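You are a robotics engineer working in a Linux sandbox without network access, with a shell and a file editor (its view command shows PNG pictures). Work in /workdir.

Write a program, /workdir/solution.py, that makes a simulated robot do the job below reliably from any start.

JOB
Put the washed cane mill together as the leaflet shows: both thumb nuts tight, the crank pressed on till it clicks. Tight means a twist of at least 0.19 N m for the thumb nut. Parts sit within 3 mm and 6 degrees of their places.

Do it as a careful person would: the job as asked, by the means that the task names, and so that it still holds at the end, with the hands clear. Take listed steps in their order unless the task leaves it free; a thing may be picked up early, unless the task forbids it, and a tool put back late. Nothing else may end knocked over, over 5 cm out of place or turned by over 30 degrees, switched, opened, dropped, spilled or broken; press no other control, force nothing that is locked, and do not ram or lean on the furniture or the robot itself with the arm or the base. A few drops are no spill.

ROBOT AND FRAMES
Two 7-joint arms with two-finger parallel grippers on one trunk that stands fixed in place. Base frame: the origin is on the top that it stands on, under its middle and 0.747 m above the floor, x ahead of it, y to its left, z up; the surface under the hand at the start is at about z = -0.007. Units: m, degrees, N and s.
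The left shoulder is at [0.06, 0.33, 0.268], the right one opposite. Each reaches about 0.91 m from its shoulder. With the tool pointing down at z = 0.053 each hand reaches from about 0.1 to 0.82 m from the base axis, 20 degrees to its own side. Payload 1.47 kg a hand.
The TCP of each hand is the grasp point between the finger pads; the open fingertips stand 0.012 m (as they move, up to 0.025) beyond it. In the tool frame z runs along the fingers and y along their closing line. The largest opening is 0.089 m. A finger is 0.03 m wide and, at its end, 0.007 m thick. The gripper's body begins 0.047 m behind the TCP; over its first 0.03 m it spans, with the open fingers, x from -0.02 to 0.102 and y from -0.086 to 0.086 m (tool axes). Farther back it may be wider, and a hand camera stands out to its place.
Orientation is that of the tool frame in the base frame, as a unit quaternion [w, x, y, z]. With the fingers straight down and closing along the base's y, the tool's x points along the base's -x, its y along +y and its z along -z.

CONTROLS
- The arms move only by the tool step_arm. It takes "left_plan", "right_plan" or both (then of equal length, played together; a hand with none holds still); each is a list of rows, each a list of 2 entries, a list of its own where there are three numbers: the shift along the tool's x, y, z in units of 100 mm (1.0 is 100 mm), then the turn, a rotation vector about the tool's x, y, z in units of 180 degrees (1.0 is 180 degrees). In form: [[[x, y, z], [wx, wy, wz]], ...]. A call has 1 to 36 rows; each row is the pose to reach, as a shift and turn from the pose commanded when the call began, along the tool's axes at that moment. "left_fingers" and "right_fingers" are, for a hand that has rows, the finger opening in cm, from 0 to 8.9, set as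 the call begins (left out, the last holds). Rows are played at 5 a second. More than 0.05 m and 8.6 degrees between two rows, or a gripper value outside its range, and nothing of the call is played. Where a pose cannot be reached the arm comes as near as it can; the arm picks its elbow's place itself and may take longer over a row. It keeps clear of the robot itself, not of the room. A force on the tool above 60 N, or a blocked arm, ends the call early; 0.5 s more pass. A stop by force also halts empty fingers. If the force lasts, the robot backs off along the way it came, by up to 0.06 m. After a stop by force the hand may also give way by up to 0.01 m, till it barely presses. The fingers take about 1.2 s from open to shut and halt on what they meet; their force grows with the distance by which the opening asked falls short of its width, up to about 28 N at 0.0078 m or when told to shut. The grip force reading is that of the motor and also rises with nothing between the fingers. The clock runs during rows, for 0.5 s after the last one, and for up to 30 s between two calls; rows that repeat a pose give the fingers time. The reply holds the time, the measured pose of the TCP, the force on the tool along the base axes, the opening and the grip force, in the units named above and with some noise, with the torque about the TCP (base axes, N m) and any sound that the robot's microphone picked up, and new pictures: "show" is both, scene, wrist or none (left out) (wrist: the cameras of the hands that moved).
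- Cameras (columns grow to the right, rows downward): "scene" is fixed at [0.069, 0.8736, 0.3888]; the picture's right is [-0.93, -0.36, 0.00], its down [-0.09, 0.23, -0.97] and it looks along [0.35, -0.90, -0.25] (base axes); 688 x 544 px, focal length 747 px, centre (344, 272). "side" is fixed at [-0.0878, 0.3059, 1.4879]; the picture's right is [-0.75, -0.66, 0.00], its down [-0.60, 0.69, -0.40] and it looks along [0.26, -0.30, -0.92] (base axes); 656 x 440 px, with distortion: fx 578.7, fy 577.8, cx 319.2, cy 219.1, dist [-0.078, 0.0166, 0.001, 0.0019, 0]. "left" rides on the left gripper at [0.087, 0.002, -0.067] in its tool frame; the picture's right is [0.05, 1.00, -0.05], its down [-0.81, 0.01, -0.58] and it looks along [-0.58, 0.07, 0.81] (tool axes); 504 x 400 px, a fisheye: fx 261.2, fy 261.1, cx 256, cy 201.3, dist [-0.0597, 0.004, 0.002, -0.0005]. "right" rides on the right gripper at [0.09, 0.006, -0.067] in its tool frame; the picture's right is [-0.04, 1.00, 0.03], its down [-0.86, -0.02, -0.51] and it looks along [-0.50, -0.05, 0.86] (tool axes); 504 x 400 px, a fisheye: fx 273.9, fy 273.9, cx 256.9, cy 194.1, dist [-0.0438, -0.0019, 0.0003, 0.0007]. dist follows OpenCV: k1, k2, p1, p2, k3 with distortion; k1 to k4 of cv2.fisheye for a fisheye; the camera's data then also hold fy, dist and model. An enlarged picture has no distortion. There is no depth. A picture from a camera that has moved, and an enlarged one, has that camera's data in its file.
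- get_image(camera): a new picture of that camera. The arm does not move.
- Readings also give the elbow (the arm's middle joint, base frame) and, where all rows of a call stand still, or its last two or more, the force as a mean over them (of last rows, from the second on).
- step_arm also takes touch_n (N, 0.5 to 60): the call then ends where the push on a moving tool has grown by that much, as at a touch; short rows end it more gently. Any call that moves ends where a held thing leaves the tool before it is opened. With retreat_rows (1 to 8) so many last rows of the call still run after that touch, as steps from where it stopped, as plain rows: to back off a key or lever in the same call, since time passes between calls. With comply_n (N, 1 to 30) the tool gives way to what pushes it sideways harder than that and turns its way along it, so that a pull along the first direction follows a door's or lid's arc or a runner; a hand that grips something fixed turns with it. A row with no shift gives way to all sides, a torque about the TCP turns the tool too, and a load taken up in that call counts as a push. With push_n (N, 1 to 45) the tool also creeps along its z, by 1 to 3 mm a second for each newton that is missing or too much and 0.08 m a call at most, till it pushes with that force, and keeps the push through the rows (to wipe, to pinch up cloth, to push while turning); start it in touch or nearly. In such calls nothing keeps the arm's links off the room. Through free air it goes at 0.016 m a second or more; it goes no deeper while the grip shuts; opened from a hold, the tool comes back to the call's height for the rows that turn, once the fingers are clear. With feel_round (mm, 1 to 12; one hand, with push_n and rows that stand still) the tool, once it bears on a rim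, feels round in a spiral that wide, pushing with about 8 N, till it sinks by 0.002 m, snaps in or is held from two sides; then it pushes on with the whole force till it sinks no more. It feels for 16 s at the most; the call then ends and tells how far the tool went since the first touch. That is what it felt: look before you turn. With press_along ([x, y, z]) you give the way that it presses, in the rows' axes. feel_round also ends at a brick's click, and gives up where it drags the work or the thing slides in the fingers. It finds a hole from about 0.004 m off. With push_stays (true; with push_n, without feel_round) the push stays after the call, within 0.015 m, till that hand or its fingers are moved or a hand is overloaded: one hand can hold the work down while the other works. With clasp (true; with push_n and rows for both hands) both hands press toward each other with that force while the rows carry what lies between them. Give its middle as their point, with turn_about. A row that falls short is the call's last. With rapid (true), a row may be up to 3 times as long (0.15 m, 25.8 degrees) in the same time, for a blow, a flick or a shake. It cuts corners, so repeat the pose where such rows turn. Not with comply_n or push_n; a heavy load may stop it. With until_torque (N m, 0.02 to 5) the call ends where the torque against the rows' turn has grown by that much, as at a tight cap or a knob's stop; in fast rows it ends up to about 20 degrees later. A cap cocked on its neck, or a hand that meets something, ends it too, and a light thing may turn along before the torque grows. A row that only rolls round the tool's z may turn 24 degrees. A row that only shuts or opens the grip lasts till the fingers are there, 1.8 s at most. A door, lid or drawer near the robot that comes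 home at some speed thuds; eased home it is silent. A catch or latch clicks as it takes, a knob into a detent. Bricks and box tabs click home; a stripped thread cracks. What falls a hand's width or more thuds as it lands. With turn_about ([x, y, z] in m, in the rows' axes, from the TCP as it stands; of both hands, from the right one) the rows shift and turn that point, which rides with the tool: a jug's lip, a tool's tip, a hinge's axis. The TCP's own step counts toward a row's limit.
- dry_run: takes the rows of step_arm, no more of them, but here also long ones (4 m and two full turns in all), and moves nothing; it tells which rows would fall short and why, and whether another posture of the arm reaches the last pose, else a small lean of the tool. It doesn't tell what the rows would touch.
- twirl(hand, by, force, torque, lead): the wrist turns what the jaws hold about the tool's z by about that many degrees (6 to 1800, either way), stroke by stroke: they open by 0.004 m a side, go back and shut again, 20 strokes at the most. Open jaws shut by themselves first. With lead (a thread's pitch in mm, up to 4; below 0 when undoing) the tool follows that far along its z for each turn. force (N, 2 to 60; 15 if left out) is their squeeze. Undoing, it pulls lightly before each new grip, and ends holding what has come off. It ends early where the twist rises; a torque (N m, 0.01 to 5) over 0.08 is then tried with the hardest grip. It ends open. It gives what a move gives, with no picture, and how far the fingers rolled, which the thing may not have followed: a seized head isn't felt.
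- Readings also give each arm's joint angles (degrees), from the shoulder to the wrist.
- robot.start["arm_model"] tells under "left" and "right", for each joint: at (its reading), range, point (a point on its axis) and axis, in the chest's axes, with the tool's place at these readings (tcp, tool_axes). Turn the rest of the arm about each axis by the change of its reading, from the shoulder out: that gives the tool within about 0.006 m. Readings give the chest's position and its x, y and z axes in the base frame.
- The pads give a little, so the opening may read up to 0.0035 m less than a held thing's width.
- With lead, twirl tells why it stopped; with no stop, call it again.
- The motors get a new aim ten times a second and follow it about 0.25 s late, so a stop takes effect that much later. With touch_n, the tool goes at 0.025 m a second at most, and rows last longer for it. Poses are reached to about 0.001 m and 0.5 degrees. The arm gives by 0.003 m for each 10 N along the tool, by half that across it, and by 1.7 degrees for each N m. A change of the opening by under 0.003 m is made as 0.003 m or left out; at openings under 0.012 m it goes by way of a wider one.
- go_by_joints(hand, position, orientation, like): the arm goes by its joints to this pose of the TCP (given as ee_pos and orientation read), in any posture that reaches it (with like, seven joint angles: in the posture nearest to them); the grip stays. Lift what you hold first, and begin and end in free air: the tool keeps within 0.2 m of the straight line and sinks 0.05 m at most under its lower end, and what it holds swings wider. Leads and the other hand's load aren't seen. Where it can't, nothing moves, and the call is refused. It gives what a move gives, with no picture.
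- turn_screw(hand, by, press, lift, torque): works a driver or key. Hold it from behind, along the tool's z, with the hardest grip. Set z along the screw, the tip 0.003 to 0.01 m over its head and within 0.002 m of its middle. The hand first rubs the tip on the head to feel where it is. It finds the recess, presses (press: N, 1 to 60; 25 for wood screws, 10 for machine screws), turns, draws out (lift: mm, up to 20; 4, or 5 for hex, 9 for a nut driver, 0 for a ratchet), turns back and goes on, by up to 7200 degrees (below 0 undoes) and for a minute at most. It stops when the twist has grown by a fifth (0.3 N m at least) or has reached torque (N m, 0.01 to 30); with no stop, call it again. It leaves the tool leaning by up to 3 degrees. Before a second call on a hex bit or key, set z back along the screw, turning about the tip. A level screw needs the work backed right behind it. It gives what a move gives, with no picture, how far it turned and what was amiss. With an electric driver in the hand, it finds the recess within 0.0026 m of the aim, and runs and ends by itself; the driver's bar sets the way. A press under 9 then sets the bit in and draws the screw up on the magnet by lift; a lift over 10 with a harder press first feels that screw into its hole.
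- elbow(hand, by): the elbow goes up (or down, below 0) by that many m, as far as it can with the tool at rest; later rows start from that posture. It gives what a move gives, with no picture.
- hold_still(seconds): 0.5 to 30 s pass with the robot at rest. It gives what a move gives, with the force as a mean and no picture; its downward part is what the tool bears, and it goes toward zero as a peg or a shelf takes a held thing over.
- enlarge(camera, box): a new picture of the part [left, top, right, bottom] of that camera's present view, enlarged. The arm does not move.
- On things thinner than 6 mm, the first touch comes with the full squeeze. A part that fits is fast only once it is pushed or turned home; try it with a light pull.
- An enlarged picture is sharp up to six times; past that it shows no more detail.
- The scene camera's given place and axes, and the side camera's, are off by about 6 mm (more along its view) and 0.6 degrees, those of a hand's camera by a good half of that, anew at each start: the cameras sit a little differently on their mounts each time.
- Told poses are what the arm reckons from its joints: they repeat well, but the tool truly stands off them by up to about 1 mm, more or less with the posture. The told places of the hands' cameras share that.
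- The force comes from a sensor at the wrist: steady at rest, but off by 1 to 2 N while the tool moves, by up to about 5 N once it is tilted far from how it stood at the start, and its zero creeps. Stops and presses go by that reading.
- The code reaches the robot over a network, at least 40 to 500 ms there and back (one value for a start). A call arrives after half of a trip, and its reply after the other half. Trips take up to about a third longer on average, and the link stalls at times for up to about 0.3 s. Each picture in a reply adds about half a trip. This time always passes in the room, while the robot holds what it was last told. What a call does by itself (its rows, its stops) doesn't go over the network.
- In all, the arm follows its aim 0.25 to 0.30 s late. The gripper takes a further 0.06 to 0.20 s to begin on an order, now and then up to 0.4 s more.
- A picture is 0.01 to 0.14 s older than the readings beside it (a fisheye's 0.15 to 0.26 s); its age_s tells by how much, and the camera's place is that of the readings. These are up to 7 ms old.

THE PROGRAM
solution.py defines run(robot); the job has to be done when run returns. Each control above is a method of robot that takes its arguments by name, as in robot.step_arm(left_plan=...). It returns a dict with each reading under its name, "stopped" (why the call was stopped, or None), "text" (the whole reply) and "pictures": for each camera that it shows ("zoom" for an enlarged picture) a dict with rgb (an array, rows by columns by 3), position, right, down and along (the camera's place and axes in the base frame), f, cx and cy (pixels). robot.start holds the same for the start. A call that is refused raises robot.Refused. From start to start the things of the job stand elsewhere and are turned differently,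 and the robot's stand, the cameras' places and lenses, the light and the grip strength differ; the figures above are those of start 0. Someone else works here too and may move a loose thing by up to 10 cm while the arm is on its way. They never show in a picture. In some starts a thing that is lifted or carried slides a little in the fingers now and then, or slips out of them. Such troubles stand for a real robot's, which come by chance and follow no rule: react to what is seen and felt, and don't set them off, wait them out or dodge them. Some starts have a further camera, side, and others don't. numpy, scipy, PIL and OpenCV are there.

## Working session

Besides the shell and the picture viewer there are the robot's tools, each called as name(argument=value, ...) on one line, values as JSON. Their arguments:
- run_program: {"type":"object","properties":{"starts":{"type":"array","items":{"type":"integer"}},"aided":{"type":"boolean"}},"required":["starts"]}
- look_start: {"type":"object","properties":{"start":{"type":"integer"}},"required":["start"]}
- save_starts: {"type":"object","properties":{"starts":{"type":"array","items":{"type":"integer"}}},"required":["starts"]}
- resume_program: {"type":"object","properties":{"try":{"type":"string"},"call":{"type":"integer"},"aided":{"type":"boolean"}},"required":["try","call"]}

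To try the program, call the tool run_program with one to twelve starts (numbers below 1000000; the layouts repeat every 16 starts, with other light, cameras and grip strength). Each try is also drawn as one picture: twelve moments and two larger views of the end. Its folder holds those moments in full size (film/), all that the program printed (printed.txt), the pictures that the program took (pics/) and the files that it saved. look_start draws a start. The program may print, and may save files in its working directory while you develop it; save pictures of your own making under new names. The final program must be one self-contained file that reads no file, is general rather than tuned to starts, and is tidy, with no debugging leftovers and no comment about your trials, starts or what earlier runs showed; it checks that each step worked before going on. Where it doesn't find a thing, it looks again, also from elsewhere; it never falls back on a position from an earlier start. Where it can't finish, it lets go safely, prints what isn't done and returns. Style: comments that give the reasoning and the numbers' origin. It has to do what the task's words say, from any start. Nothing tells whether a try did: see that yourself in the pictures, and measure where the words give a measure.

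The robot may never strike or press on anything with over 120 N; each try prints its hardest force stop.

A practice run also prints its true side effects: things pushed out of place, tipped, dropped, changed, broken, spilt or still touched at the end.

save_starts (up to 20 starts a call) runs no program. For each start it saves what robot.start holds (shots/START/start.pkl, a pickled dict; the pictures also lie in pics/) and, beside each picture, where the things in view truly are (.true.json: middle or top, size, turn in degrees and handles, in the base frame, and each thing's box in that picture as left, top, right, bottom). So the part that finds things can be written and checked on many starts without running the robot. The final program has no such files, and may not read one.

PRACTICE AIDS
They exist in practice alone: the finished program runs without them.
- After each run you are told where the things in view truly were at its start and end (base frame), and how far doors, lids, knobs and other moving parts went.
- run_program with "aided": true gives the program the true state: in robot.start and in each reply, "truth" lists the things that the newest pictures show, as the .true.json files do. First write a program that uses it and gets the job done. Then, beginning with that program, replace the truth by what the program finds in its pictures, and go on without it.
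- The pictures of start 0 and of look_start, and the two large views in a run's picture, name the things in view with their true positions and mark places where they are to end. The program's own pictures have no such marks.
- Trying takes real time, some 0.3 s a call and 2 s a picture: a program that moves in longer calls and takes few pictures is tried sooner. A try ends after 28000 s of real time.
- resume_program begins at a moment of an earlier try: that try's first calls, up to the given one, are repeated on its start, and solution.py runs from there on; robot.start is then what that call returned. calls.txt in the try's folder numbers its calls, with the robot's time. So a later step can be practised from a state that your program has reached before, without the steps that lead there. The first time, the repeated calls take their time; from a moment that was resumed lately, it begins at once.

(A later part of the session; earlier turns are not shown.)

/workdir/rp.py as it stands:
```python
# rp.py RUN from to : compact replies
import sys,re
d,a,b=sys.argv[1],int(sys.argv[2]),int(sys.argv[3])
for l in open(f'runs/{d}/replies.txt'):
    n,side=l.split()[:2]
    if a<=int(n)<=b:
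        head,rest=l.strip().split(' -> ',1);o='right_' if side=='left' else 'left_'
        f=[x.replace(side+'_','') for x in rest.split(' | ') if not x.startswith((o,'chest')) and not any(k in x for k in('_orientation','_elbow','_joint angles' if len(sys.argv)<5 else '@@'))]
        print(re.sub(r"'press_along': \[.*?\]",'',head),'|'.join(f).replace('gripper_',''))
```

```bash
cd /workdir && for s in 2 0; do echo "--- $s"; awk '/== carry crank/{f=1} f' runs/029_start$s/log.txt | grep -v '^.* host' | cut -c1-170 | head -70; done
```

```text
--- 2
[1289s c688 cpu52] == carry crank clicked onto the long axle | crank [154.33   1.54   7.21] right cost 17.14 w 7.4 lean 1.57 1.6 [0.43 0.03 0.01]
[1302s c693 cpu52] locate crank 0.95 293 [0.13 0.19 0.33] tilt 89.07 z -1.22
[1306s c694 cpu52] home [-0.2  -0.08  0.02] [-0.01  0.15  0.06]
[1306s c695 cpu52] locate crank 0.94 197 [0.31 0.05 0.69] tilt 91.27 z -0.34
[1308s c696 cpu52] home [ 0.69 -0.23  0.22] [-0.27 -0.12 -0.31]
[1311s c698 cpu52] closed 7.6 for 7.47 [-0.3 -0.3  1.6]
[1315s c699 cpu52] home [ 0.29 -0.63  0.44] [0.06 0.05 0.17]
[1315s c700 cpu52] hold 0.81 142 [-0.7  -0.55  1.03] [-0.21  0.36 -0.64]
[1319s c703 cpu52] hold 0.85 175 [-0.47 -0.48  0.04] [-0.4  -0.55  0.43]
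[1324s c704 cpu52] home [-0.06  0.11 -0.41] [-0.12 -0.35 -0.25]
[1324s c705 cpu52] hold 0.93 176 [0.47 0.01 0.04] [-0.49  0.37 -0.23]
[1326s c706 cpu52] home [ 0.36 -0.33 -0.24] [0.09 0.15 0.14]
[1328s c707 cpu52] down [ 0.97  0.92 -0.49] [-0.2 -0.3  1.6]
[1333s c709 cpu52] home [ 0.56 -0.13  0.21] [0.17 0.07 0.14]
[1349s c719 cpu52] locate crank 0.91 931 [-1.22  0.28 -0.73] tilt 89.96 z -1.18
[1349s c719 cpu53] == carry crank clicked onto the long axle | crank [459.62  81.28   7.28] left cost 12.56 w 18.9 lean 30.0 60.11 [ 0.14  0.05 -0.  ]
[1355s c723 cpu53] locate crank 0.9 316 [-0.63  0.24  0.72] tilt 89.98 z -0.52
[1359s c724 cpu53] home [-0.14 -0.24  0.51] [ 0.02 -0.04  0.02]
[1359s c725 cpu53] locate crank 0.91 313 [ 0.77 -0.12  0.61] tilt 90.06 z 0.14
[1360s c726 cpu53] home [ 0.38 -0.19  0.13] [ 0.16 -0.14 -0.17]
[1364s c728 cpu53] closed 19.3 for 19.09 [-0.2  0.1  0.7]
[1369s c729 cpu53] home [0.18 0.01 0.19] [ 0.07  0.22 -0.04]
[1369s c730 cpu53] hold 0.67 206 [-0.1  -0.05  0.42] [-0.32 -0.03 -0.3 ]
[1374s c733 cpu53] hold 0.91 205 [0.09 0.08 0.54] [-0.26  0.74  0.1 ]
[1378s c734 cpu53] home [-0.29  0.47 -0.02] [-0.07 -0.16  0.2 ]
[1378s c735 cpu53] hold 0.87 206 [ 0.11 -0.07 -0.03] [ 0.12 -0.22  0.1 ]
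[1380s c736 cpu53] home [0.08 0.03 0.06] [ 0.16  0.15 -0.23]
[1382s c737 cpu53] down [ 0.29 -0.55 -0.37] [-0.1  0.4  0.6]
[1387s c739 cpu53] home [-0.32  0.33 -0.29] [ 0.12  0.15 -0.07]
[1387s c739 cpu53] == carry crank clicked onto the long axle | crank [140.15  -0.62  23.59] right cost 4.8 w 24.5 lean 4.74 0.05 final
[1398s c744 cpu53] locate crank 0.76 311 [-0.44  1.24 -0.1 ] tilt 4.8 z -0.76
[1402s c745 cpu53] home [-0.04 -0.07 -0.58] [-0.1  -0.04  0.26]
[1402s c746 cpu53] locate crank 0.69 260 [ 0.34  0.11 -0.07] tilt 4.37 z -0.96
[1403s c747 cpu53] home [ 1.02 -0.11 -0.06] [-0.02 -0.06 -0.07]
[1408s c749 cpu53] closed 24.8 for 24.74 [-0.1 -0.5  1.3]
[1413s c750 cpu53] home [ 0.02 -0.41  0.33] [ 0.06  0.02 -0.06]
[1413s c751 cpu54] hold 0.47 206 [-1.31 -0.48  0.22] [ 0.5  -0.19 -0.06]
[1417s c754 cpu54] hold 0.47 206 [ 0.19 -0.25 -0.22] [-0.1   0.1  -0.07]
[1419s c755 cpu54] home [-0.34 -0.07 -0.38] [-0.13 -0.1   0.08]
[1421s c756 cpu54] home [ 0.46  0.13 -0.4 ] [-0.13 -0.1   0.08]
[1421s c757 cpu55] hold 0.44 206 [-0.09 -0.18 -0.  ] [-0.27 -0.06 -0.07]
[1423s c759 cpu55] home [ 0.19 -0.18 -0.06] [ 0.23  0.19 -0.05]
[1423s c759 cpu55] try (0, 0)
[1426s c760 cpu55] in (0, 0) [-0.73  0.4  12.81] [ 0.09 -0.11  0.  ]
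[1430s c761 cpu55] in (0, 0) [-0.32  0.38 -0.69] [-0.25  0.72 -2.8 ]
[1430s c762 cpu55] hold 0.42 206 [-0.1   0.22 -0.27] [-0.61 -0.68  0.37]
[1434s c764 cpu55] home [-0.13 -0.17  0.31] [ 0.01 -0.01 -0.04]
[1437s c766 cpu55] home [-0.17  0.09 -0.07] [ 0.24 -0.09 -0.03]
[1442s c768 cpu55] pressed 15 [337.5 162.  206. ] [-1.8 -5.  13.2] [-0.2   0.06  0.02]
[1446s c772 cpu55] press 15 [ 0.13 -0.51  2.03] 
[1448s c773 cpu55] pressed 25 [337.4 161.8 206.1] [-4.4 -7.7 21.8] [-0.36  0.11  0.01]
[1454s c778 cpu55] press 25 [-0.97 -1.91  2.23] 
[1456s c779 cpu55] pressed 35 [336.9 160.6 206.1] [-5.9 -9.6 29.9] [-0.44  0.16  0.  ]
[1462s c785 cpu55] press 35 [-1.07 -2.11  2.13] 
[1465s c786 cpu55] pressed 45 [337.1 160.8 205.2] [ -7.2 -13.9  37.7] [-0.66  0.21  0.02]
[1471s c792 cpu55] press 45 [-0.57 -1.61  0.93] heard: snap
[1473s c793 cpu55] home [-1.1  -2.   -6.22] [ 0.16 -0.   -0.03]
[1473s c793 cpu55] TROUBLE the arm fell short of its aim
[1474s c794 cpu55] home [0.2  0.1  0.88] [ 0. -0. -0.]
[1534s c869 cpu56] leaflet 224
[1534s c869 cpu56] [104 566] [198.27 197.98]
[1534s c869 cpu56] TROUBLE no crank is to be seen
[1589s c943 cpu57] leaflet 225
[1589s c943 cpu57] [104 568] [198.8  197.96]
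[1589s c943 cpu58] TROUBLE no crank is to be seen
[1644s c1017 cpu58] leaflet 226
[1644s c1017 cpu58] [102 568] [198.7  198.01]
[1644s c1017 cpu59] TROUBLE no crank is to be seen
[1700s c1091 cpu60] leaflet 225
[1700s c1091 cpu60] [104 568] [198.36 198.1 ]
--- 0
[1362s c755 cpu75] == carry crank clicked onto the long axle | crank [ 422.97 -261.      2.2 ] right cost 17.09 w 7.4 lean 1.61 1.6 [ 0.56 -0.16  0.01]
[1370s c759 cpu75] locate crank 0.95 302 [-0.13 -0.29  0.49] tilt 90.68 z -1.14
[1374s c760 cpu75] home [-0.12  0.46  0.06] [-0.   -0.15  0.08]
[1374s c761 cpu75] locate crank 0.9 161 [0.31 0.12 0.52] tilt 91.59 z -1.14
[1376s c762 cpu75] home [ 0.17  0.27 -0.32] [-0.07 -0.1   0.14]
[1379s c764 cpu75] closed 8.0 for 7.63 [0.3 0.1 0.4]
[1383s c765 cpu75] home [0.27 0.27 0.09] [-0.07 -0.1   0.14]
[1383s c766 cpu75] hold 0.77 125 [ 0.26 -0.05  0.11] [ 0.26 -0.19 -0.5 ]
[1386s c769 cpu76] hold 0.91 112 [-0.05 -0.17 -0.22] [-0.25 -0.56  0.37]
[1391s c770 cpu76] home [-0.12 -0.41 -0.15] [-0.11 -0.2  -0.16]
[1391s c771 cpu76] hold 0.68 131 [-0.29  0.49  1.36] [-0.37 -0.12 -0.47]
[1391s c772 cpu76] TROUBLE the crank slipped out of the fingers
[1396s c773 cpu76] home [-0.4  -0.6   0.13] [-0.  0.  0.]
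[1406s c785 cpu76] found crank 0.76 [ 537.78 -101.87    3.13] tilt 89.69
[1417s c794 cpu76] locate crank 0.91 975 [ 0.23  0.15 -0.42] tilt 89.61 z -1.05
[1417s c794 cpu77] == carry crank clicked onto the long axle | crank [ 538.01 -101.72    2.71] left cost 12.6 w 18.9 lean 29.65 60.11 [ 0.37  0.4  -0.01]
[1429s c799 cpu77] locate crank 0.92 316 [-0.53 -0.4   0.29] tilt 89.83 z -0.8
[1433s c800 cpu77] home [ 0.25  0.06 -0.44] [-0.03  0.11 -0.22]
[1433s c801 cpu77] locate crank 0.89 314 [-0.16 -0.22  0.81] tilt 90.25 z 0.17
[1434s c802 cpu77] home [-0.25 -0.27  0.42] [-0.18 -0.12  0.1 ]
[1438s c804 cpu77] closed 19.6 for 19.49 [-1.2  0.3 -0.8]
[1442s c805 cpu77] home [-0.65  0.23  0.31] [-0.12  0.02  0.06]
[1442s c806 cpu77] hold 0.78 203 [-0.16 -0.03  0.58] [-0.19  0.46  0.03]
[1448s c809 cpu77] hold 0.79 202 [ 0.15  0.04 -0.04] [-0.05  0.15 -0.13]
[1452s c810 cpu77] home [-0.17 -0.16 -0.14] [-0.1  -0.03  0.09]
[1452s c811 cpu77] hold 0.87 203 [-0.03 -0.09  0.4 ] [-0.1   0.26  0.07]
[1453s c812 cpu77] home [ 0.28 -0.24 -0.31] [ 0.11  0.07 -0.01]
[1456s c813 cpu77] down [ 0.22  0.25 -0.62] [-0.1  0.9 -0.6]
[1461s c815 cpu77] home [-0.02 -0.04  0.03] [ 0.11  0.07 -0.01]
[1461s c815 cpu77] == carry crank clicked onto the long axle | crank [420.25 400.2   18.99] left cost 4.74 w 24.5 lean 4.64 0.01 final
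[1467s c819 cpu77] locate crank 0.7 245 [-0.3   0.59  0.2 ] tilt 4.47 z -0.69
[1470s c820 cpu77] home [-0.05  0.09 -0.27] [-0.04  0.14 -0.23]
[1470s c821 cpu77] locate crank 0.72 258 [-0.21  0.07  0.01] tilt 4.38 z -0.79
[1471s c822 cpu77] home [-0.13 -0.09  0.24] [-0.1  -0.18 -0.11]
[1476s c824 cpu77] closed 25.2 for 25.27 [-0.2 -0.4 -0.6]
[1481s c825 cpu77] home [-0.03 -0.29  0.38] [-0.1  -0.18 -0.11]
[1481s c826 cpu77] hold 0.95 111 [-1.16 -0.46 -2.56] [ 0.56  2.38 -0.38]
[1485s c829 cpu77] hold 0.85 105 [ 0.12  0.14 -0.86] [-0.04  0.86  0.17]
[1487s c830 cpu77] home [ 0.11 -0.24 -0.51] [ 0.02 -0.16 -0.22]
[1488s c831 cpu77] home [ 0.01  0.36 -0.18] [ 0.02 -0.16 -0.22]
[1488s c832 cpu77] hold 0.85 106 [ 0.61 -0.04 -0.17] [ 0.07 -0.12  0.06]
[1489s c834 cpu78] home [-0.13  0.44  0.17] [0.19 0.22 0.23]
[1489s c834 cpu78] try (0, 0)
[1495s c835 cpu78] in (0, 0) [ 0.44 -0.23  1.02] [-0.1  -0.79 -1.4 ]
[1495s c836 cpu78] hold 0.95 101 [ 2.46 -0.09 -2.71] [ 0.16  0.93 -0.51]
[1498s c838 cpu78] home [-0.4   0.23  0.5 ] [0.13 0.   0.17]
[1501s c840 cpu78] home [0.4  0.27 0.14] [-0.01 -0.16  0.12]
[1506s c842 cpu78] pressed 15 [ 331.2 -139.8  205.4] [-0.5  2.8 14.9] [0.27 0.02 0.01]
[1510s c846 cpu78] press 15 [0.6  0.37 1.74] 
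[1512s c847 cpu78] pressed 25 [ 331.4 -139.8  205. ] [-3.4  4.9 22.7] [0.36 0.04 0.02]
[1516s c851 cpu78] press 25 [-0.3   1.57  1.74] 
[1518s c852 cpu78] pressed 35 [ 331.1 -140.2  205.1] [-4.4  7.1 31.3] [0.66 0.03 0.03]
[1524s c858 cpu78] press 35 [-1.2   1.97  1.64] 
[1526s c859 cpu78] pressed 45 [ 331.  -139.8  204.2] [-5.6  9.4 39.2] [0.74 0.04 0.03]
[1532s c865 cpu78] press 45 [-1.    2.07  0.64] heard: snap
[1535s c866 cpu78] home [-1.4  3.3 -7.1] [-0.24  0.1   0.05]
[1535s c866 cpu78] TROUBLE the arm fell short of its aim
[1536s c867 cpu78] home [ 0.3 -0.7  0.2] [-0. -0. -0.]
[1585s c940 cpu79] leaflet 217
[1585s c940 cpu79] [110 558] [201.89 202.22]
[1585s c940 cpu79] TROUBLE no crank is to be seen
[1634s c1014 cpu80] leaflet 216
[1634s c1014 cpu80] [110 556] [201.92 202.15]
[1634s c1014 cpu80] TROUBLE no crank is to be seen
[1684s c1088 cpu81] leaflet 216
[1684s c1088 cpu81] [110 556] [201.92 202.15]
[1684s c1088 cpu81] TROUBLE no crank is to be seen
[1735s c1162 cpu82] leaflet 216
[1735s c1162 cpu82] [110 556] [201.92 202.15]
[1735s c1162 cpu83] TROUBLE no crank is to be seen
```

```bash
cd /workdir && cat src/f_arm.py | sed -n 95,260p
```

```text
        """Rows count from the commanded pose, which isn't told: it is kept track of as `aim`."""
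        try:
            reply = self.read(getattr(self.robot, control)(**arguments))
        except self.robot.Refused as refusal:
            raise Refusal(f"{control} was refused: {refusal}") from None
        self.aim = self.T if aim is None or reply["stopped"] else aim
        self.sounds += " ".join(line for line in reply["text"].splitlines() if line.startswith("heard"))
        if self.held:
            self.held.T = self.T @ self.hold
            if "left the tool" in (reply["stopped"] or "") or self.width < 0.4 * self.grasp.width:
                part, self.held = self.held, None
                raise Lost(part, "slipped out of the fingers")
        return reply

    def posture(self, T):
        """Joint angles for tool poses with the elbow straight up, whether they are in easy reach, and points along the forearm."""
        x, z = T[..., :3, 0], T[..., :3, 2]
        wrist = flange = T[..., :3, 3] - WRIST_BACK * z - self.shoulder
        for i in range(10):
            out, length = unit(wrist * [1, 1, 0]), np.clip(norm(wrist), 0.06, UPPER_ARM + FOREARM - 1e-4)
            rise = np.arcsin(unit(wrist)[..., 2])
            upper = rise + np.arccos((UPPER_ARM ** 2 + length ** 2 - FOREARM ** 2) / (2 * UPPER_ARM * length))
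            fore = (rise - np.arccos((FOREARM ** 2 + length ** 2 - UPPER_ARM ** 2) / (2 * FOREARM * length))
                    - np.radians(FORE_SKEW))
            along, hinge = out * np.cos(fore)[..., None] + Z * np.sin(fore)[..., None], np.cross(out, Z)
            offset = unit(along - dot(along, z)[..., None] * z if i else np.cross(hinge, z))
            change = flange - WRIST_OUT * offset - wrist
            wrist = wrist + change * (0.6 if i else 1)
        bent = np.cross(z, offset)
        j2 = 90 - np.degrees(upper) - UPPER_SKEW
        j5 = np.degrees(np.arctan2(dot(np.cross(hinge, bent), along), dot(hinge, bent)))
        j7 = np.degrees(np.arctan2(dot(np.cross(offset, x), z), dot(offset, x)))
        joints = np.stack([bearing(out), j2, 0 * j2, 90 - j2 - np.degrees(fore), j5, angle(along, z), j7], -1)
        # Keep off the stretched and the folded arm, the straight wrist, the own column and the joints' ends.
        easy = ((norm(wrist) < 0.635) & (norm(wrist[..., :2]) > 0.125) & (norm(change) < 0.003)
                & np.all((joints > [-115, -90, -1, 0, -125, 13, -155]) & (joints < [115, 100, 1, 178.5, 125, 150, 155]), axis=-1))
        elbow = UPPER_ARM * (out * np.cos(upper)[..., None] + Z * np.sin(upper)[..., None])
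        return joints, easy, self.shoulder + np.array([wrist + share * (elbow - wrist) for share in (0, 0.2, 0.4, 0.6, 0.8, 1)])

    def tool_at(self, joints):
        T = pose(np.transpose(self.model["tool_axes"]), self.model["tcp"])
        for point, axis, degrees in reversed(list(zip(self.model["point"], self.model["axis"],
                                                      self.signs * joints - self.model["at"]))):
            T = turn(axis, degrees, np.array(point)) @ T
        return shift(self.chest) @ T

    def balls(self, T, width, gap=0.0):
        """Middles and radii of the balls that stand for the hand, its camera and the forearm."""
        hand = np.vstack([hand_balls(round(width / MM), round(gap / MM)), [*apply(self.mount, -0.013 * Z), 0.022]])
        forearm = np.moveaxis(self.posture(T)[2], 0, -2)
        return np.concatenate([apply(T, hand[:, :3]), forearm], axis=-2), np.r_[hand[:, 3], [0.055] * 6]

    def elbow_room(self, middles, radii):
        """The gap that such balls leave to this arm's upper link and to the other arm, which waits upright."""
        hand, upper = middles[..., :-6, :] - self.shoulder, middles[..., -1:, :] - self.shoulder
        along = np.clip(dot(hand, upper) / UPPER_ARM ** 2, 0, 1)
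        own = norm(hand - along[..., None] * upper) - radii[:-6] - 0.072
        other = norm(middles[..., :2] - self.shoulder[:2] * [1, -1]) - radii - np.where(middles[..., 2] > 0.15, 0.132, 0.07)
        return np.minimum(own.min(-1), other.min(-1))

    def held_out(self, azimuth, radius):
        return shift(self.shoulder) @ turn(Z, azimuth) @ shift((radius, 0, 0.11)) @ DOWN

    def swing_to(self, T):
        """By the joints, which also puts the elbow back up: under rows alone it drifts sideways."""
        x, y, z, w = Rotation.from_matrix(T[:3, :3]).as_quat().tolist()
        reply = self.call("go_by_joints", T, hand=self.side, position=T[:3, 3].tolist(), orientation=[w, x, y, z],
                          like=(self.signs * self.posture(T)[0]).tolist())
        if reply["stopped"]:
            raise Trouble(reply["stopped"])

    def play(self, poses, fingers=None, **options):
        if fingers is not None:
            options[self.side + "_fingers"] = float(np.clip(fingers, 0, WIDEST) * 100)
        for i in range(0, len(poses), 36):
            steps = invert(self.aim) @ np.array(poses[i:i + 36])
            rows = np.stack([steps[:, :3, 3] * 10, turn_vector(steps) / 180], axis=1)
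            reply = self.call("step_arm", self.aim @ steps[-1], **{self.side + "_plan": rows.tolist()}, **options)
            if reply["stopped"]:
                break
        return reply

    def move(self, T, **options):
        """A straight move that must get through. At 12 mm a row, a blow would end below 120 N:
        60 N at the stop, and 50 N more for the 15 mm that the arm runs on."""
        if stopped := self.play(line(self.aim, T, 0.012) + [T], **options)["stopped"]:
            raise Trouble(stopped)
        log('home', (self.T[:3, 3] - T[:3, 3]) / MM, turn_vector(self.T @ invert(T)))  #D
        if norm(self.T[:3, 3] - T[:3, 3]) > 0.005:
            self.aim = self.T
            raise Trouble("the arm fell short of its aim")
        # The arm ends some 0.4 mm off, mostly by chance, so only a share of that is put down to sag.
        self.aim = blend(T, self.T, 0.25)

    def rise(self, height):
        self.move(shift(height * Z) @ self.aim)

    def feel_down(self, T, force, step=0.001):
        """Lines up over T and creeps down to it; tells whether something pushed back on the way."""
        start = shift((self.aim - T)[2, 3] * Z) @ T
        if not np.allclose(start, self.aim, atol=[0.01, 0.01, 0.01, 0.0003]):
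            self.play(line(self.aim, start, 0.002))
        stopped = self.play(line(self.aim, T, step), touch_n=force)["stopped"]
        if stopped:
            self.aim = shift((self.T - T)[2, 3] * Z) @ T
        return bool(stopped)

    def press(self, force, T=None):
        """Pushes plumb down, while it turns to T if that is given, and lets off again.
        The push leaves the aim up to 0.8 mm deeper for each newton; with no load, the aim is where the tool is."""
        unloaded = self.force
        self.play([self.aim] * 8 if T is None else line(self.aim, T, 0.002, 4) + [T], push_n=force, press_along=(-self.aim[2, :3]).tolist())
        log('pressed', force, self.T[:3, 3] / MM, self.force - unloaded, self.torque)  #D
        for _ in range(8):
            if norm(load := self.force - unloaded) > 2.5:
                self.play([shift(GIVE * load) @ self.aim] * 2)
        self.aim = pose(self.aim[:3, :3], self.T[:3, 3])

    def settle(self, fingers=None):
        """Stands still till the pictures, which lag by a quarter of a second, have caught up."""
        if fingers is not None and abs(fingers - self.width) > 0.003:
            return self.play([self.aim] * 2, fingers)
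        return self.call("hold_still", self.aim, seconds=0.5)

    def look(self, points):
        """An enlarged picture that takes in these points."""
        q = apply(invert(self.T @ self.mount @ self.correction), np.asarray(points))
        off_axis = np.arctan2(norm(q[:, :2]), q[:, 2])
        bent = off_axis * np.polyval([*self.lens["dist"][::-1], 1], off_axis ** 2)
        uv = unit(q[:, :2]) * bent[:, None] * [self.lens["f"], self.lens["fy"]] + [self.lens["cx"], self.lens["cy"]]
        limit = np.array(self.lens["rgb"].shape[1::-1])
        # No use in enlarging over six times; a box that is too wide can't be undistorted.
        half = np.clip(np.ptp(uv, axis=0).max() / 2, limit[0] / 12, 170)
        middle = np.clip((uv.min(0) + uv.max(0)) / 2, half, limit - half)
        box = [int(v) for v in (*(middle - half), *(middle + half))]
        picture = self.robot.enlarge(camera=self.side, box=box)["pictures"]["zoom"]
        # The camera's pose is told with more digits than the tool's; the mount's place improves with each reading.
        told = camera_pose(picture)
        T = told @ invert(self.mount)
        self.mount = shift(0.1 * (T[:3, 3] - self.T[:3, 3]) @ T[:3, :3]) @ self.mount
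        self.T = told @ invert(self.mount)
        return View(picture, told @ self.correction, self.screens(self.T, self.width), self.gains)

    def close_up(self, body):
        return self.look(ball(body.middle, 1.15 * body.radius + 0.004))

    def faces(self, points):
        camera = self.T @ self.mount
        return angle(points - camera[:3, 3], camera[:3, 2]) < 42

    def screens(self, T, width):
        """What the arm itself puts in its camera's way: the fingers and the upper link."""
        link = shift(self.shoulder) @ swing(Z, self.posture(T)[2][-1] - self.shoulder)
        return [Body(UPPER_LINK, link), *(Body(finger_shape(round(width / MM)), T @ turn(Z, a)) for a in (0, 180))]


def ball(middle, radius):
    return middle + radius * np.vstack([np.eye(3), -np.eye(3)])


def line(A, B, step, degrees=8):
    """Rows from A to B (without A), at most a step and so many degrees apart."""
    n = int(max(norm(B[:3, 3] - A[:3, 3]) / step, norm(turn_vector(B @ invert(A))) / degrees)) + 1
    return [blend(A, B, (i + 1) / n) for i in range(n)]
```

```bash
cd /workdir && python3 rp.py 029_start0 858 867 x | cut -c1-520; for s in 1 3 4 7 8 10; do echo "--- $s"; grep -h -E " press |sits crank" runs/029_start$s/log.txt | cut -c1-150 | head -20; done
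```

```text
858 left step_arm {} t: 1524.3|ee_pos: [0.3286, -0.1362, 0.2049]|ft_force: [0.2, -2.4, 5.3]|torque: [0.04, -0.08, 0.01]|width: 0.0|force: 22.3|joint angles: [56.2, 13.6, 4.3, 103.9, -1.3, 62.0, -38.4]|left joints allow a turn about the tool's z of: [140.0, -220.0]|stops so far: 1, the hardest at 74 N
859 left step_arm {'push_n': 45, } t: 1526.5|ee_pos: [0.331, -0.1398, 0.2042]|ft_force: [-5.4, 7.0, 44.5]|mean force: [-3.32, 4.45, 33.15]|torque: [0.74, 0.04, 0.03]|width: 0.0|force: 22.0|joint angles: [56.2, 14.0, 4.4, 103.8, -1.9, 61.0, -37.8]|left joints allow a turn about the tool's z of: [140.0, -220.0]|heard: snap|stops so far: 1, the hardest at 74 N
860 left step_arm {} t: 1527.5|ee_pos: [0.3298, -0.1369, 0.2038]|ft_force: [0.9, -1.5, 25.9]|torque: [0.3, -0.13, 0.0]|width: 0.0|force: 21.5|joint angles: [56.0, 13.2, 4.5, 104.9, -1.8, 60.4, -38.0]|left joints allow a turn about the tool's z of: [140.0, -220.0]|stops so far: 1, the hardest at 74 N
861 left step_arm {} t: 1528.5|ee_pos: [0.3287, -0.1361, 0.2039]|ft_force: [0.9, -3.5, 17.5]|torque: [0.13, -0.11, -0.01]|width: 0.0|force: 21.7|joint angles: [55.9, 13.1, 4.7, 104.9, -1.6, 60.7, -38.2]|left joints allow a turn about the tool's z of: [140.0, -220.0]|stops so far: 1, the hardest at 74 N
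862 left step_arm {} t: 1529.5|ee_pos: [0.3287, -0.136, 0.2039]|ft_force: [0.4, -3.8, 13.5]|torque: [0.12, -0.11, -0.01]|width: 0.0|force: 22.4|joint angles: [55.7, 13.3, 4.7, 104.7, -1.2, 60.9, -38.6]|left joints allow a turn about the tool's z of: [140.0, -220.0]|stops so far: 1, the hardest at 74 N
863 left step_arm {} t: 1530.5|ee_pos: [0.3285, -0.1359, 0.2039]|ft_force: [2.6, -5.4, 9.0]|torque: [0.0, -0.12, -0.01]|width: 0.0|force: 21.9|joint angles: [55.7, 13.2, 4.7, 104.8, -1.2, 60.9, -38.5]|left joints allow a turn about the tool's z of: [140.0, -220.0]|stops so far: 1, the hardest at 74 N
864 left step_arm {} t: 1531.5|ee_pos: [0.3286, -0.136, 0.2039]|ft_force: [1.0, -4.6, 8.3]|torque: [0.03, -0.12, 0.0]|width: 0.0|force: 22.0|joint angles: [55.6, 13.3, 4.8, 104.6, -1.1, 61.1, -38.6]|left joints allow a turn about the tool's z of: [140.0, -220.0]|stops so far: 1, the hardest at 74 N
865 left step_arm {} t: 1532.5|ee_pos: [0.3288, -0.1361, 0.2039]|ft_force: [0.5, -3.3, 7.4]|torque: [0.03, -0.12, 0.0]|width: 0.0|force: 22.4|joint angles: [55.6, 13.5, 4.8, 104.3, -1.1, 61.4, -38.6]|left joints allow a turn about the tool's z of: [140.0, -220.0]|stops so far: 1, the hardest at 74 N
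866 left step_arm {} t: 1534.6|ee_pos: [0.3274, -0.1328, 0.2709]|ft_force: [-0.5, -0.5, -1.1]|torque: [0.07, -0.07, 0.0]|width: 0.0|force: 22.3|joint angles: [55.0, 11.2, 5.4, 96.2, -0.9, 72.6, -38.7]|left joints allow a turn about the tool's z of: [140.0, -220.0]|stops so far: 1, the hardest at 74 N
867 left step_arm {} t: 1535.6|ee_pos: [0.3277, -0.1335, 0.2782]|ft_force: [-0.3, -0.6, -0.8]|torque: [0.08, -0.04, -0.01]|width: 0.0|force: 22.2|joint angles: [55.0, 11.2, 5.5, 94.9, -0.9, 73.8, -38.7]|left joints allow a turn about the tool's z of: [140.0, -220.0]|stops so far: 1, the hardest at 74 N
--- 1
[1296s c687 cpu67] press 15 [0.1  0.33 1.02] 
[1302s c692 cpu67] press 25 [-0.9   0.83  0.92] 
[1308s c697 cpu67] press 35 [-1.6   2.23  0.92] 
[1316s c704 cpu67] press 45 [-0.9   1.83 -0.28] heard: snap
[1331s c713 cpu67] sits crank 0.76 605 [-0.02 -0.22 -1.56] 1.44
--- 3
[1890s c884 cpu144] press 15 [-1.14  1.52  0.64] heard: snap
[1906s c892 cpu144] sits crank 0.77 603 [-0.16 -1.61 -0.8 ] 1.0
--- 4
[1767s c825 cpu79] press 15 [-1.05  1.48  1.4 ] 
[1775s c830 cpu79] press 25 [-1.95  1.78  1.7 ] 
[1785s c836 cpu79] press 35 [-1.85  1.78  0.4 ] heard: snap
[1798s c843 cpu79] sits crank 0.74 642 [ 0.46  0.1  -1.8 ] 0.89
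--- 7
[1452s c730 cpu70] press 15 [0.62 0.18 1.09] 
[1460s c735 cpu70] press 25 [0.02 0.98 0.19] heard: snap
[1482s c744 cpu70] sits crank 0.81 648 [ 0.04 -0.72 -1.4 ] 1.11
--- 8
[1513s c712 cpu83] press 15 [-0.01 -0.35  0.97] 
[1521s c717 cpu83] press 25 [ 0.09  0.35 -0.23] heard: snap
[1531s c724 cpu83] sits crank 0.75 580 [-0.07  0.24 -2.31] 1.03
--- 10
[1460s c761 cpu98] press 15 [-0.12 -0.01  1.04] 
[1466s c766 cpu98] press 25 [-0.62  0.99  0.24] heard: snap
[1476s c773 cpu98] sits crank 0.76 628 [ 0.22  0.39 -1.73] 0.69
```

```bash
cd /workdir && grep -n -m1 "hardest at 74" runs/029_start0/replies.txt | cut -c1-200; grep -n -i "force on the tool\|stopped" runs/029_start0/replies.txt | grep -v -i "touch" | cut -c1-220 | head; awk '/== carry.*chute/{f=1} /== carry top/{f=0} f' runs/029_start0/log.txt | grep -v ' home ' | cut -c1-190 | head -50
```

```text
479:773 right step_arm {} -> t: 1396.4 | left_ee_pos: [0.2048, 0.7251, 0.3778] | left_orientation: [0.002, 0.82, 0.572, -0.001] | left_ft_force: [-0.5, -0.4, -0.9] | left_torque: [0.06, -0.08, 0.0] | 
440:717 right twirl {'by': 720, 'force': 15, 'torque': 0.32, 'lead': 1.25} -> t: 1159.1 | left_ee_pos: [0.2038, 0.7249, 0.3779] | left_orientation: [0.0, 0.82, 0.573, -0.003] | left_ft_force: [-0.5, -0.5, -1.0] | left_me
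458:743 right twirl {'by': 720, 'force': 15, 'torque': 0.32, 'lead': 1.25} -> t: 1338.6 | left_ee_pos: [0.204, 0.7246, 0.3778] | left_orientation: [0.0, 0.82, 0.573, -0.003] | left_ft_force: [-0.4, -0.4, -1.1] | left_mea
[551s c431 cpu56] == carry chute in the small slot | chute [ 406.52 -662.65    3.94] right cost 6.04 w 26.4 lean 17.51 0.01 final
[558s c435 cpu56] locate chute 0.78 164 [ 0.04 -0.18  0.53] tilt 16.83 z 1.9
[562s c437 cpu56] locate chute 0.79 194 [ 0.54  0.05 -1.17] tilt 17.2 z 1.0
[566s c440 cpu56] closed 27.2 for 27.23 [-0.6 -0.6  0. ]
[566s c441 cpu56] TROUBLE the chute slipped out of the fingers
[579s c454 cpu57] found chute 0.73 [ 418.26 -641.56    5.37] tilt 17.53
[579s c454 cpu58] == carry chute in the small slot | chute [ 418.26 -641.56    5.37] right cost 6.11 w 26.4 lean 17.53 0.01 final
[588s c458 cpu58] locate chute 0.81 165 [-0.69  0.92 -0.51] tilt 16.99 z 2.12
[592s c460 cpu58] locate chute 0.9 198 [-0.42  0.29 -1.25] tilt 16.96 z 1.17
[596s c463 cpu58] closed 27.2 for 27.23 [-0.6 -0.9  0. ]
[601s c465 cpu58] hold 0.83 106 [-1.19 -0.25  1.25] [-0.05 -0.49 -0.47]
[604s c468 cpu58] hold 0.88 105 [-0.25  0.03 -0.15] [-0.01  0.77 -0.01]
[609s c472 cpu58] hold 0.84 105 [ 0.17 -0.13 -0.08] [0.16 0.18 0.15]
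[609s c472 cpu58] TROUBLE the chute can't be put there as it is held
[617s c476 cpu58] hold 0.82 104 [ 0.21 -0.18 -0.13] [ 0.   -0.63 -0.08]
[617s c477 cpu58] review bush 0.57 was 0.82 [-0.11  0.73 -0.22]
[622s c479 cpu58] hold 0.83 105 [ 0.02 -0.14  0.32] [-0.21 -0.64 -0.04]
[625s c481 cpu58] down [0.16 0.46 0.22] [-0.9 -0.3  0.4]
[630s c483 cpu59] == carry chute in the small slot | chute [140.16  40.46   3.55] left cost 5.25 w 26.4 lean 19.97 0.01 final
[640s c488 cpu59] review bush 0.53 was 0.82 [-0.18 -0.03 -0.16]
[640s c489 cpu59] locate chute 0.76 151 [ 0.65 -0.2   0.69] tilt 18.73 z 0.75
[644s c491 cpu59] locate chute 0.89 193 [-1.33  0.13 -2.01] tilt 18.44 z -0.43
[648s c494 cpu59] closed 27.2 for 27.23 [-0.7  0.  -0.8]
[653s c496 cpu59] hold 0.82 105 [-0.25  0.02 -0.02] [-0.14  0.86 -0.34]
[659s c499 cpu59] hold 0.72 105 [-0.67  0.23  0.14] [-0.21  1.01 -0.11]
[664s c503 cpu59] hold 0.66 102 [ 0.07 -0.21  0.36] [0.2  0.23 0.7 ]
[664s c504 cpu59] host 0.52 132 [-0.1   0.18 -0.17]
[665s c505 cpu59] try (0, 0)
[667s c506 cpu59] in (0, 0) [-0.01  0.22 13.76] [ 0.66 -0.11 -0.83]
[669s c507 cpu59] in (0, 0) [-0.04  0.02 13.76] [ 0.29 -0.05 -0.11]
[669s c508 cpu59] hold 0.66 104 [ 0.3  -0.27 -0.05] [0.13 0.06 0.04]
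[670s c510 cpu59] hold 0.65 103 [ 0.07  0.1  -0.13] [ 0.26  0.02 -0.01]
[670s c511 cpu59] host 0.52 133 [ 0.01  0.21 -0.13]
[671s c512 cpu59] try (1, 0)
[675s c513 cpu59] in (0, 0) [ 0.47 -0.25  4.01] [-0.31  0.05 -0.29]
[675s c514 cpu59] hold 0.68 104 [-0.14  0.31  0.01] [-0.16 -0.29  0.11]
[678s c517 cpu59] sits chute 0.92 196 [-0.37 -0.1   2.43] 0.44
```

```bash
cd /workdir && awk '/== carry.*feed/{f=1} /== carry top/{f=0} f' runs/029_start4/log.txt | grep -v ' home ' | cut -c1-190 | head -120
```

```text
[555s c319 cpu53] == carry feed plate in the wide slot | feed plate [ 376.08 -192.67   32.27] right cost 5.74 w 47.1 lean 0.12 0.04 final
[564s c323 cpu53] review cup 0.83 was 0.86 [-0.06  0.08  0.08]
[564s c324 cpu53] review crank 0.87 was 0.85 [-0.4   0.69 -0.69]
[564s c325 cpu53] locate feed plate 0.73 173 [-0.1  -0.19 -0.4 ] tilt 0.05 z 5.21
[570s c327 cpu53] locate feed plate 0.99 190 [ 0.12 -0.2   0.64] tilt 0.3 z 5.83
[577s c330 cpu53] closed 48.1 for 47.96 [0.1 0.1 0.8]
[582s c332 cpu54] hold 0.97 174 [-0.34  0.05 -0.19] [-0.02  0.23  0.05]
[588s c335 cpu54] hold 0.94 174 [ 0.64  0.12 -0.5 ] [ 0.02 -0.53 -0.27]
[594s c338 cpu54] hold 0.93 174 [ 0.38  0.24 -0.28] [-0.02 -0.04  0.19]
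[594s c339 cpu54] host 0.54 184 [ 0.2  -0.34 -0.12]
[596s c340 cpu54] try (0, 0)
[601s c341 cpu54] in (0, 0) [0.48 0.46 1.56] [ 0.1  -0.03 -1.1 ]
[601s c342 cpu54] hold 0.87 138 [0.06 0.07 0.1 ] [0.03 0.25 0.01]
[605s c345 cpu54] sits feed plate 0.91 179 [-0.52  0.34  1.28] 0.16
[609s c346 cpu54] == carry cup in its seat | cup [ 292.08 -109.32   13.02] left cost 4.86 w 49.3 lean 0.2 0.04 final
[611s c347 cpu54] via 2 True
[623s c352 cpu54] review top plate 0.95 was 0.94 [ 0.28  0.26 -0.19]
[623s c353 cpu54] review crank 0.94 was 0.85 [ 0.53 -0.42 -0.17]
[623s c354 cpu54] locate cup 0.92 214 [ 0.23  0.19 -0.66] tilt 0.28 z 5.84
[629s c356 cpu54] locate cup 0.89 234 [-0.03 -0.18  0.27] tilt 0.13 z 6.18
[636s c359 cpu54] closed 50.0 for 50.19 [ 0.   0.  -0.4]
[641s c361 cpu54] hold 0.94 176 [ 0.06 -0.44  0.43] [-0.15  0.   -0.01]
[646s c364 cpu54] hold 0.91 181 [-0.06  0.06  0.12] [0.06 0.02 0.  ]
[652s c367 cpu54] hold 0.92 179 [ 0.09  0.26 -0.01] [-0.04 -0.01 -0.  ]
[652s c368 cpu54] host 0.77 141 [-0.12 -0.1  -0.29]
[655s c369 cpu54] try (0, 0)
[659s c370 cpu54] in (0, 0) [-0.43 -0.97  0.94] [-0.17 -0.1  -0.5 ]
[659s c371 cpu55] hold 0.94 151 [0.4  0.21 0.01] [-0.    0.26 -0.  ]
[663s c374 cpu55] sits cup 0.96 202 [ 0.56 -0.35  0.55] 0.01
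[668s c375 cpu55] == carry strainer on the cup | strainer [ 228.43 -354.55    0.82] right cost 6.65 w 52.0 lean 15.0 14.96 final
[677s c380 cpu56] locate strainer 0.96 208 [0.48 0.28 0.36] tilt 0.2 z 0.68
[682s c382 cpu56] locate strainer 0.95 222 [-0.36 -0.31 -0.47] tilt 0.08 z 0.26
[688s c385 cpu56] closed 52.9 for 52.94 [0.2 0.2 1.3]
[693s c387 cpu56] hold 0.93 196 [-0.26 -0.18  0.6 ] [ 0.07 -0.14 -0.07]
[698s c390 cpu56] hold 0.89 197 [ 0.39  0.01 -0.  ] [-0.01  0.05  0.01]
[704s c393 cpu56] hold 0.91 197 [-0.09  0.12 -0.18] [-0.    0.01  0.  ]
[704s c394 cpu56] host 0.77 199 [ 0.36 -0.1   0.28]
[707s c395 cpu56] try (0, 0)
[711s c396 cpu56] in (0, 0) [-0.6   0.57  0.47] [-1.33 -0.4  -3.89]
[711s c397 cpu56] hold 0.88 161 [-0.1  -0.11 -0.07] [ 0.02  0.01 -0.02]
[715s c400 cpu56] sits strainer 0.96 203 [0.38 0.22 0.57] 0.07
[720s c401 cpu58] == carry chute in the small slot | chute [438.8   73.07   2.29] right cost 5.49 w 26.4 lean 18.53 0.04 final
[727s c405 cpu58] review crank 0.91 was 0.85 [-0.35 -0.88 -0.25]
[727s c406 cpu58] review thumb nut 0.7 was 0.7 [-0.11 -0.76 -0.27]
[727s c407 cpu58] locate chute 0.84 165 [0.39 0.85 0.77] tilt 17.54 z 1.87
[733s c409 cpu58] locate chute 0.79 197 [-0.21 -0.24 -0.72] tilt 17.42 z 1.48
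[739s c412 cpu58] closed 0.0 for 26.88 [0.1 0.2 0.8]
[741s c413 cpu58] TROUBLE the chute isn't between the fingers
[757s c426 cpu58] found chute 0.74 [481.64  95.81   5.01] tilt 85.64
[777s c436 cpu59] locate chute 0.74 895 [-1.62 -1.59  0.24] tilt 75.33 z 1.02
[777s c436 cpu61] == carry chute in the small slot | chute [480.02  94.23   5.24] left cost 12.98 w 56.3 lean 45.34 37.13 [ 0.11 -0.01 -0.01]
[786s c440 cpu61] review thumb nut 0.76 was 0.7 [ 0.43  2.51 -0.01]
[786s c441 cpu61] locate chute 0.69 276 [-0.72  0.67  1.99] tilt 75.55 z 3.16
[792s c443 cpu61] locate chute 0.73 252 [ 0.62 -0.51  2.08] tilt 76.08 z 5.03
[799s c446 cpu61] closed 57.7 for 57.32 [-0.9 -0.9 -0.1]
[803s c448 cpu61] hold 0.69 231 [ 0.88  0.04 -0.82] [-0.02  1.27 -0.26]
[803s c448 cpu61] via 2 True
[811s c452 cpu61] hold 0.65 233 [ 0.56  0.18 -0.26] [0.4  0.3  0.29]
[811s c452 cpu61] TROUBLE the chute can't be put there as it is held
[816s c455 cpu61] hold 0.72 230 [-0.7   0.35  0.51] [-0.19 -0.36 -0.23]
[822s c457 cpu61] hold 0.7 233 [ 0.26  0.15 -0.24] [-0.21  0.28 -0.15]
[826s c459 cpu61] down [0.43 0.5  2.7 ] [ 0.2 -0.4 -0.4]
[832s c461 cpu61] == carry chute in the small slot | chute [180.32 680.42   4.57] left cost 5.12 w 26.4 lean 20.18 0.04 final
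[838s c465 cpu61] review bush 0.9 was 0.82 [ 0.92 -0.01 -0.23]
[838s c466 cpu62] locate chute 0.37 241 [-3.   -0.43 -0.65] tilt 14.87 z 1.92
[838s c466 cpu62] TROUBLE the chute isn't where it was seen
[850s c478 cpu66] found chute 0.58 [173.86 677.17   6.13] tilt 159.85
[871s c487 cpu66] locate chute 0.38 953 [0.2  1.1  0.76] tilt 152.43 z -8.19
[871s c487 cpu66] TROUBLE the chute isn't where it was seen
[882s c499 cpu67] found chute 0.77 [174.71 675.45  -1.25] tilt 16.67
[882s c499 cpu67] == carry chute in the small slot | chute [174.71 675.45  -1.25] left cost 5.03 w 26.4 lean 16.67 0.04 final
[891s c503 cpu67] review bush 0.88 was 0.82 [-0.29 -0.21 -0.12]
[891s c504 cpu67] locate chute 0.82 247 [-0.06  0.22  1.52] tilt 17.65 z -1.2
[897s c506 cpu67] locate chute 0.83 196 [1.39 0.11 0.23] tilt 17.83 z -0.44
[903s c509 cpu67] closed 0.0 for 26.88 [-0.1 -0.9 -0.8]
[905s c510 cpu67] TROUBLE the chute isn't between the fingers
[919s c523 cpu68] found chute 0.9 [203.88 699.94  -1.62] tilt 15.74
[919s c523 cpu69] == carry chute in the small slot | chute [203.88 699.94  -1.62] left cost 7.27 w 26.4 lean 15.74 0.04 final
[930s c527 cpu69] review bush 0.88 was 0.82 [0.07 0.22 0.03]
[930s c528 cpu69] locate chute 0.6 164 [0.13 0.06 0.76] tilt 16.63 z -1.96
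[935s c530 cpu69] locate chute 0.88 197 [ 0.85 -0.34  1.03] tilt 17.98 z -0.82
[941s c533 cpu69] closed 26.6 for 26.88 [-0.3 -0.5 -0.1]
[946s c535 cpu69] hold 0.8 105 [-0.32  0.04  0.62] [ 0.49 -0.15 -0.35]
[953s c538 cpu69] hold 0.66 105 [ 0.13  0.14 -0.37] [-0.29  0.43  0.44]
[959s c541 cpu69] hold 0.7 105 [ 0.35 -0.24 -1.04] [0.06 0.56 0.26]
[959s c542 cpu69] host 0.61 119 [ 1.2  -0.39  0.68]
[962s c543 cpu69] try (0, 0)
[964s c544 cpu69] in (0, 0) [-0.78 -0.62 13.77] [-0.44 -0.41 -0.99]
[966s c545 cpu69] in (0, 0) [-0.8  -0.3  13.77] [ 0.06 -0.12 -0.6 ]
[966s c546 cpu69] hold 0.72 104 [ 0.21 -0.28 -0.48] [ 0.03  0.16 -0.09]
[968s c548 cpu69] hold 0.68 104 [ 0.14  0.36 -0.05] [0.09 0.04 0.02]
[968s c549 cpu69] host 0.59 120 [ 1.17 -0.2   0.59]
[971s c550 cpu69] try (1, 0)
[974s c551 cpu69] in (0, 0) [ 0.28  0.24 14.38] [-0.06  0.22 -0.7 ]
[976s c552 cpu69] in (0, 0) [ 0.28  0.24 14.38] [-0.02  0.   -0.7 ]
[976s c553 cpu69] hold 0.7 104 [ 0.06  0.16 -0.  ] [ 0.01 -0.   -0.02]
[978s c555 cpu70] hold 0.7 105 [-0.05  0.02 -0.34] [-0.    0.03 -0.01]
[978s c556 cpu70] host 0.48 126 [-0.22 -0.11  0.11]
[980s c557 cpu70] try (-1, 0)
[983s c558 cpu70] in (0, 0) [-1.11 -0.47 14.78] [-0.22  0.37 -0.39]
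[984s c559 cpu70] in (0, 0) [-1.42 -0.36 14.83] [-0.13 -0.07 -0.3 ]
[984s c560 cpu70] hold 0.68 105 [ 0.04  0.1  -0.04] [ 0.11 -0.02 -0.03]
[986s c562 cpu70] hold 0.68 105 [-0.47 -0.11 -0.01] [-0.04  0.04  0.01]
[986s c563 cpu70] host 0.55 117 [-0.17 -0.11  0.15]
[989s c564 cpu70] try (2, 0)
[994s c565 cpu70] in (0, 0) [ 0.76 -0.47  2.41] [-1.32 -0.27 -0.38]
[994s c566 cpu70] hold 0.68 105 [-0.12  0.14 -0.01] [-0.09 -0.14  0.03]
[998s c569 cpu70] sits chute 0.92 197 [-0.56 -0.05  0.01] 0.36
```

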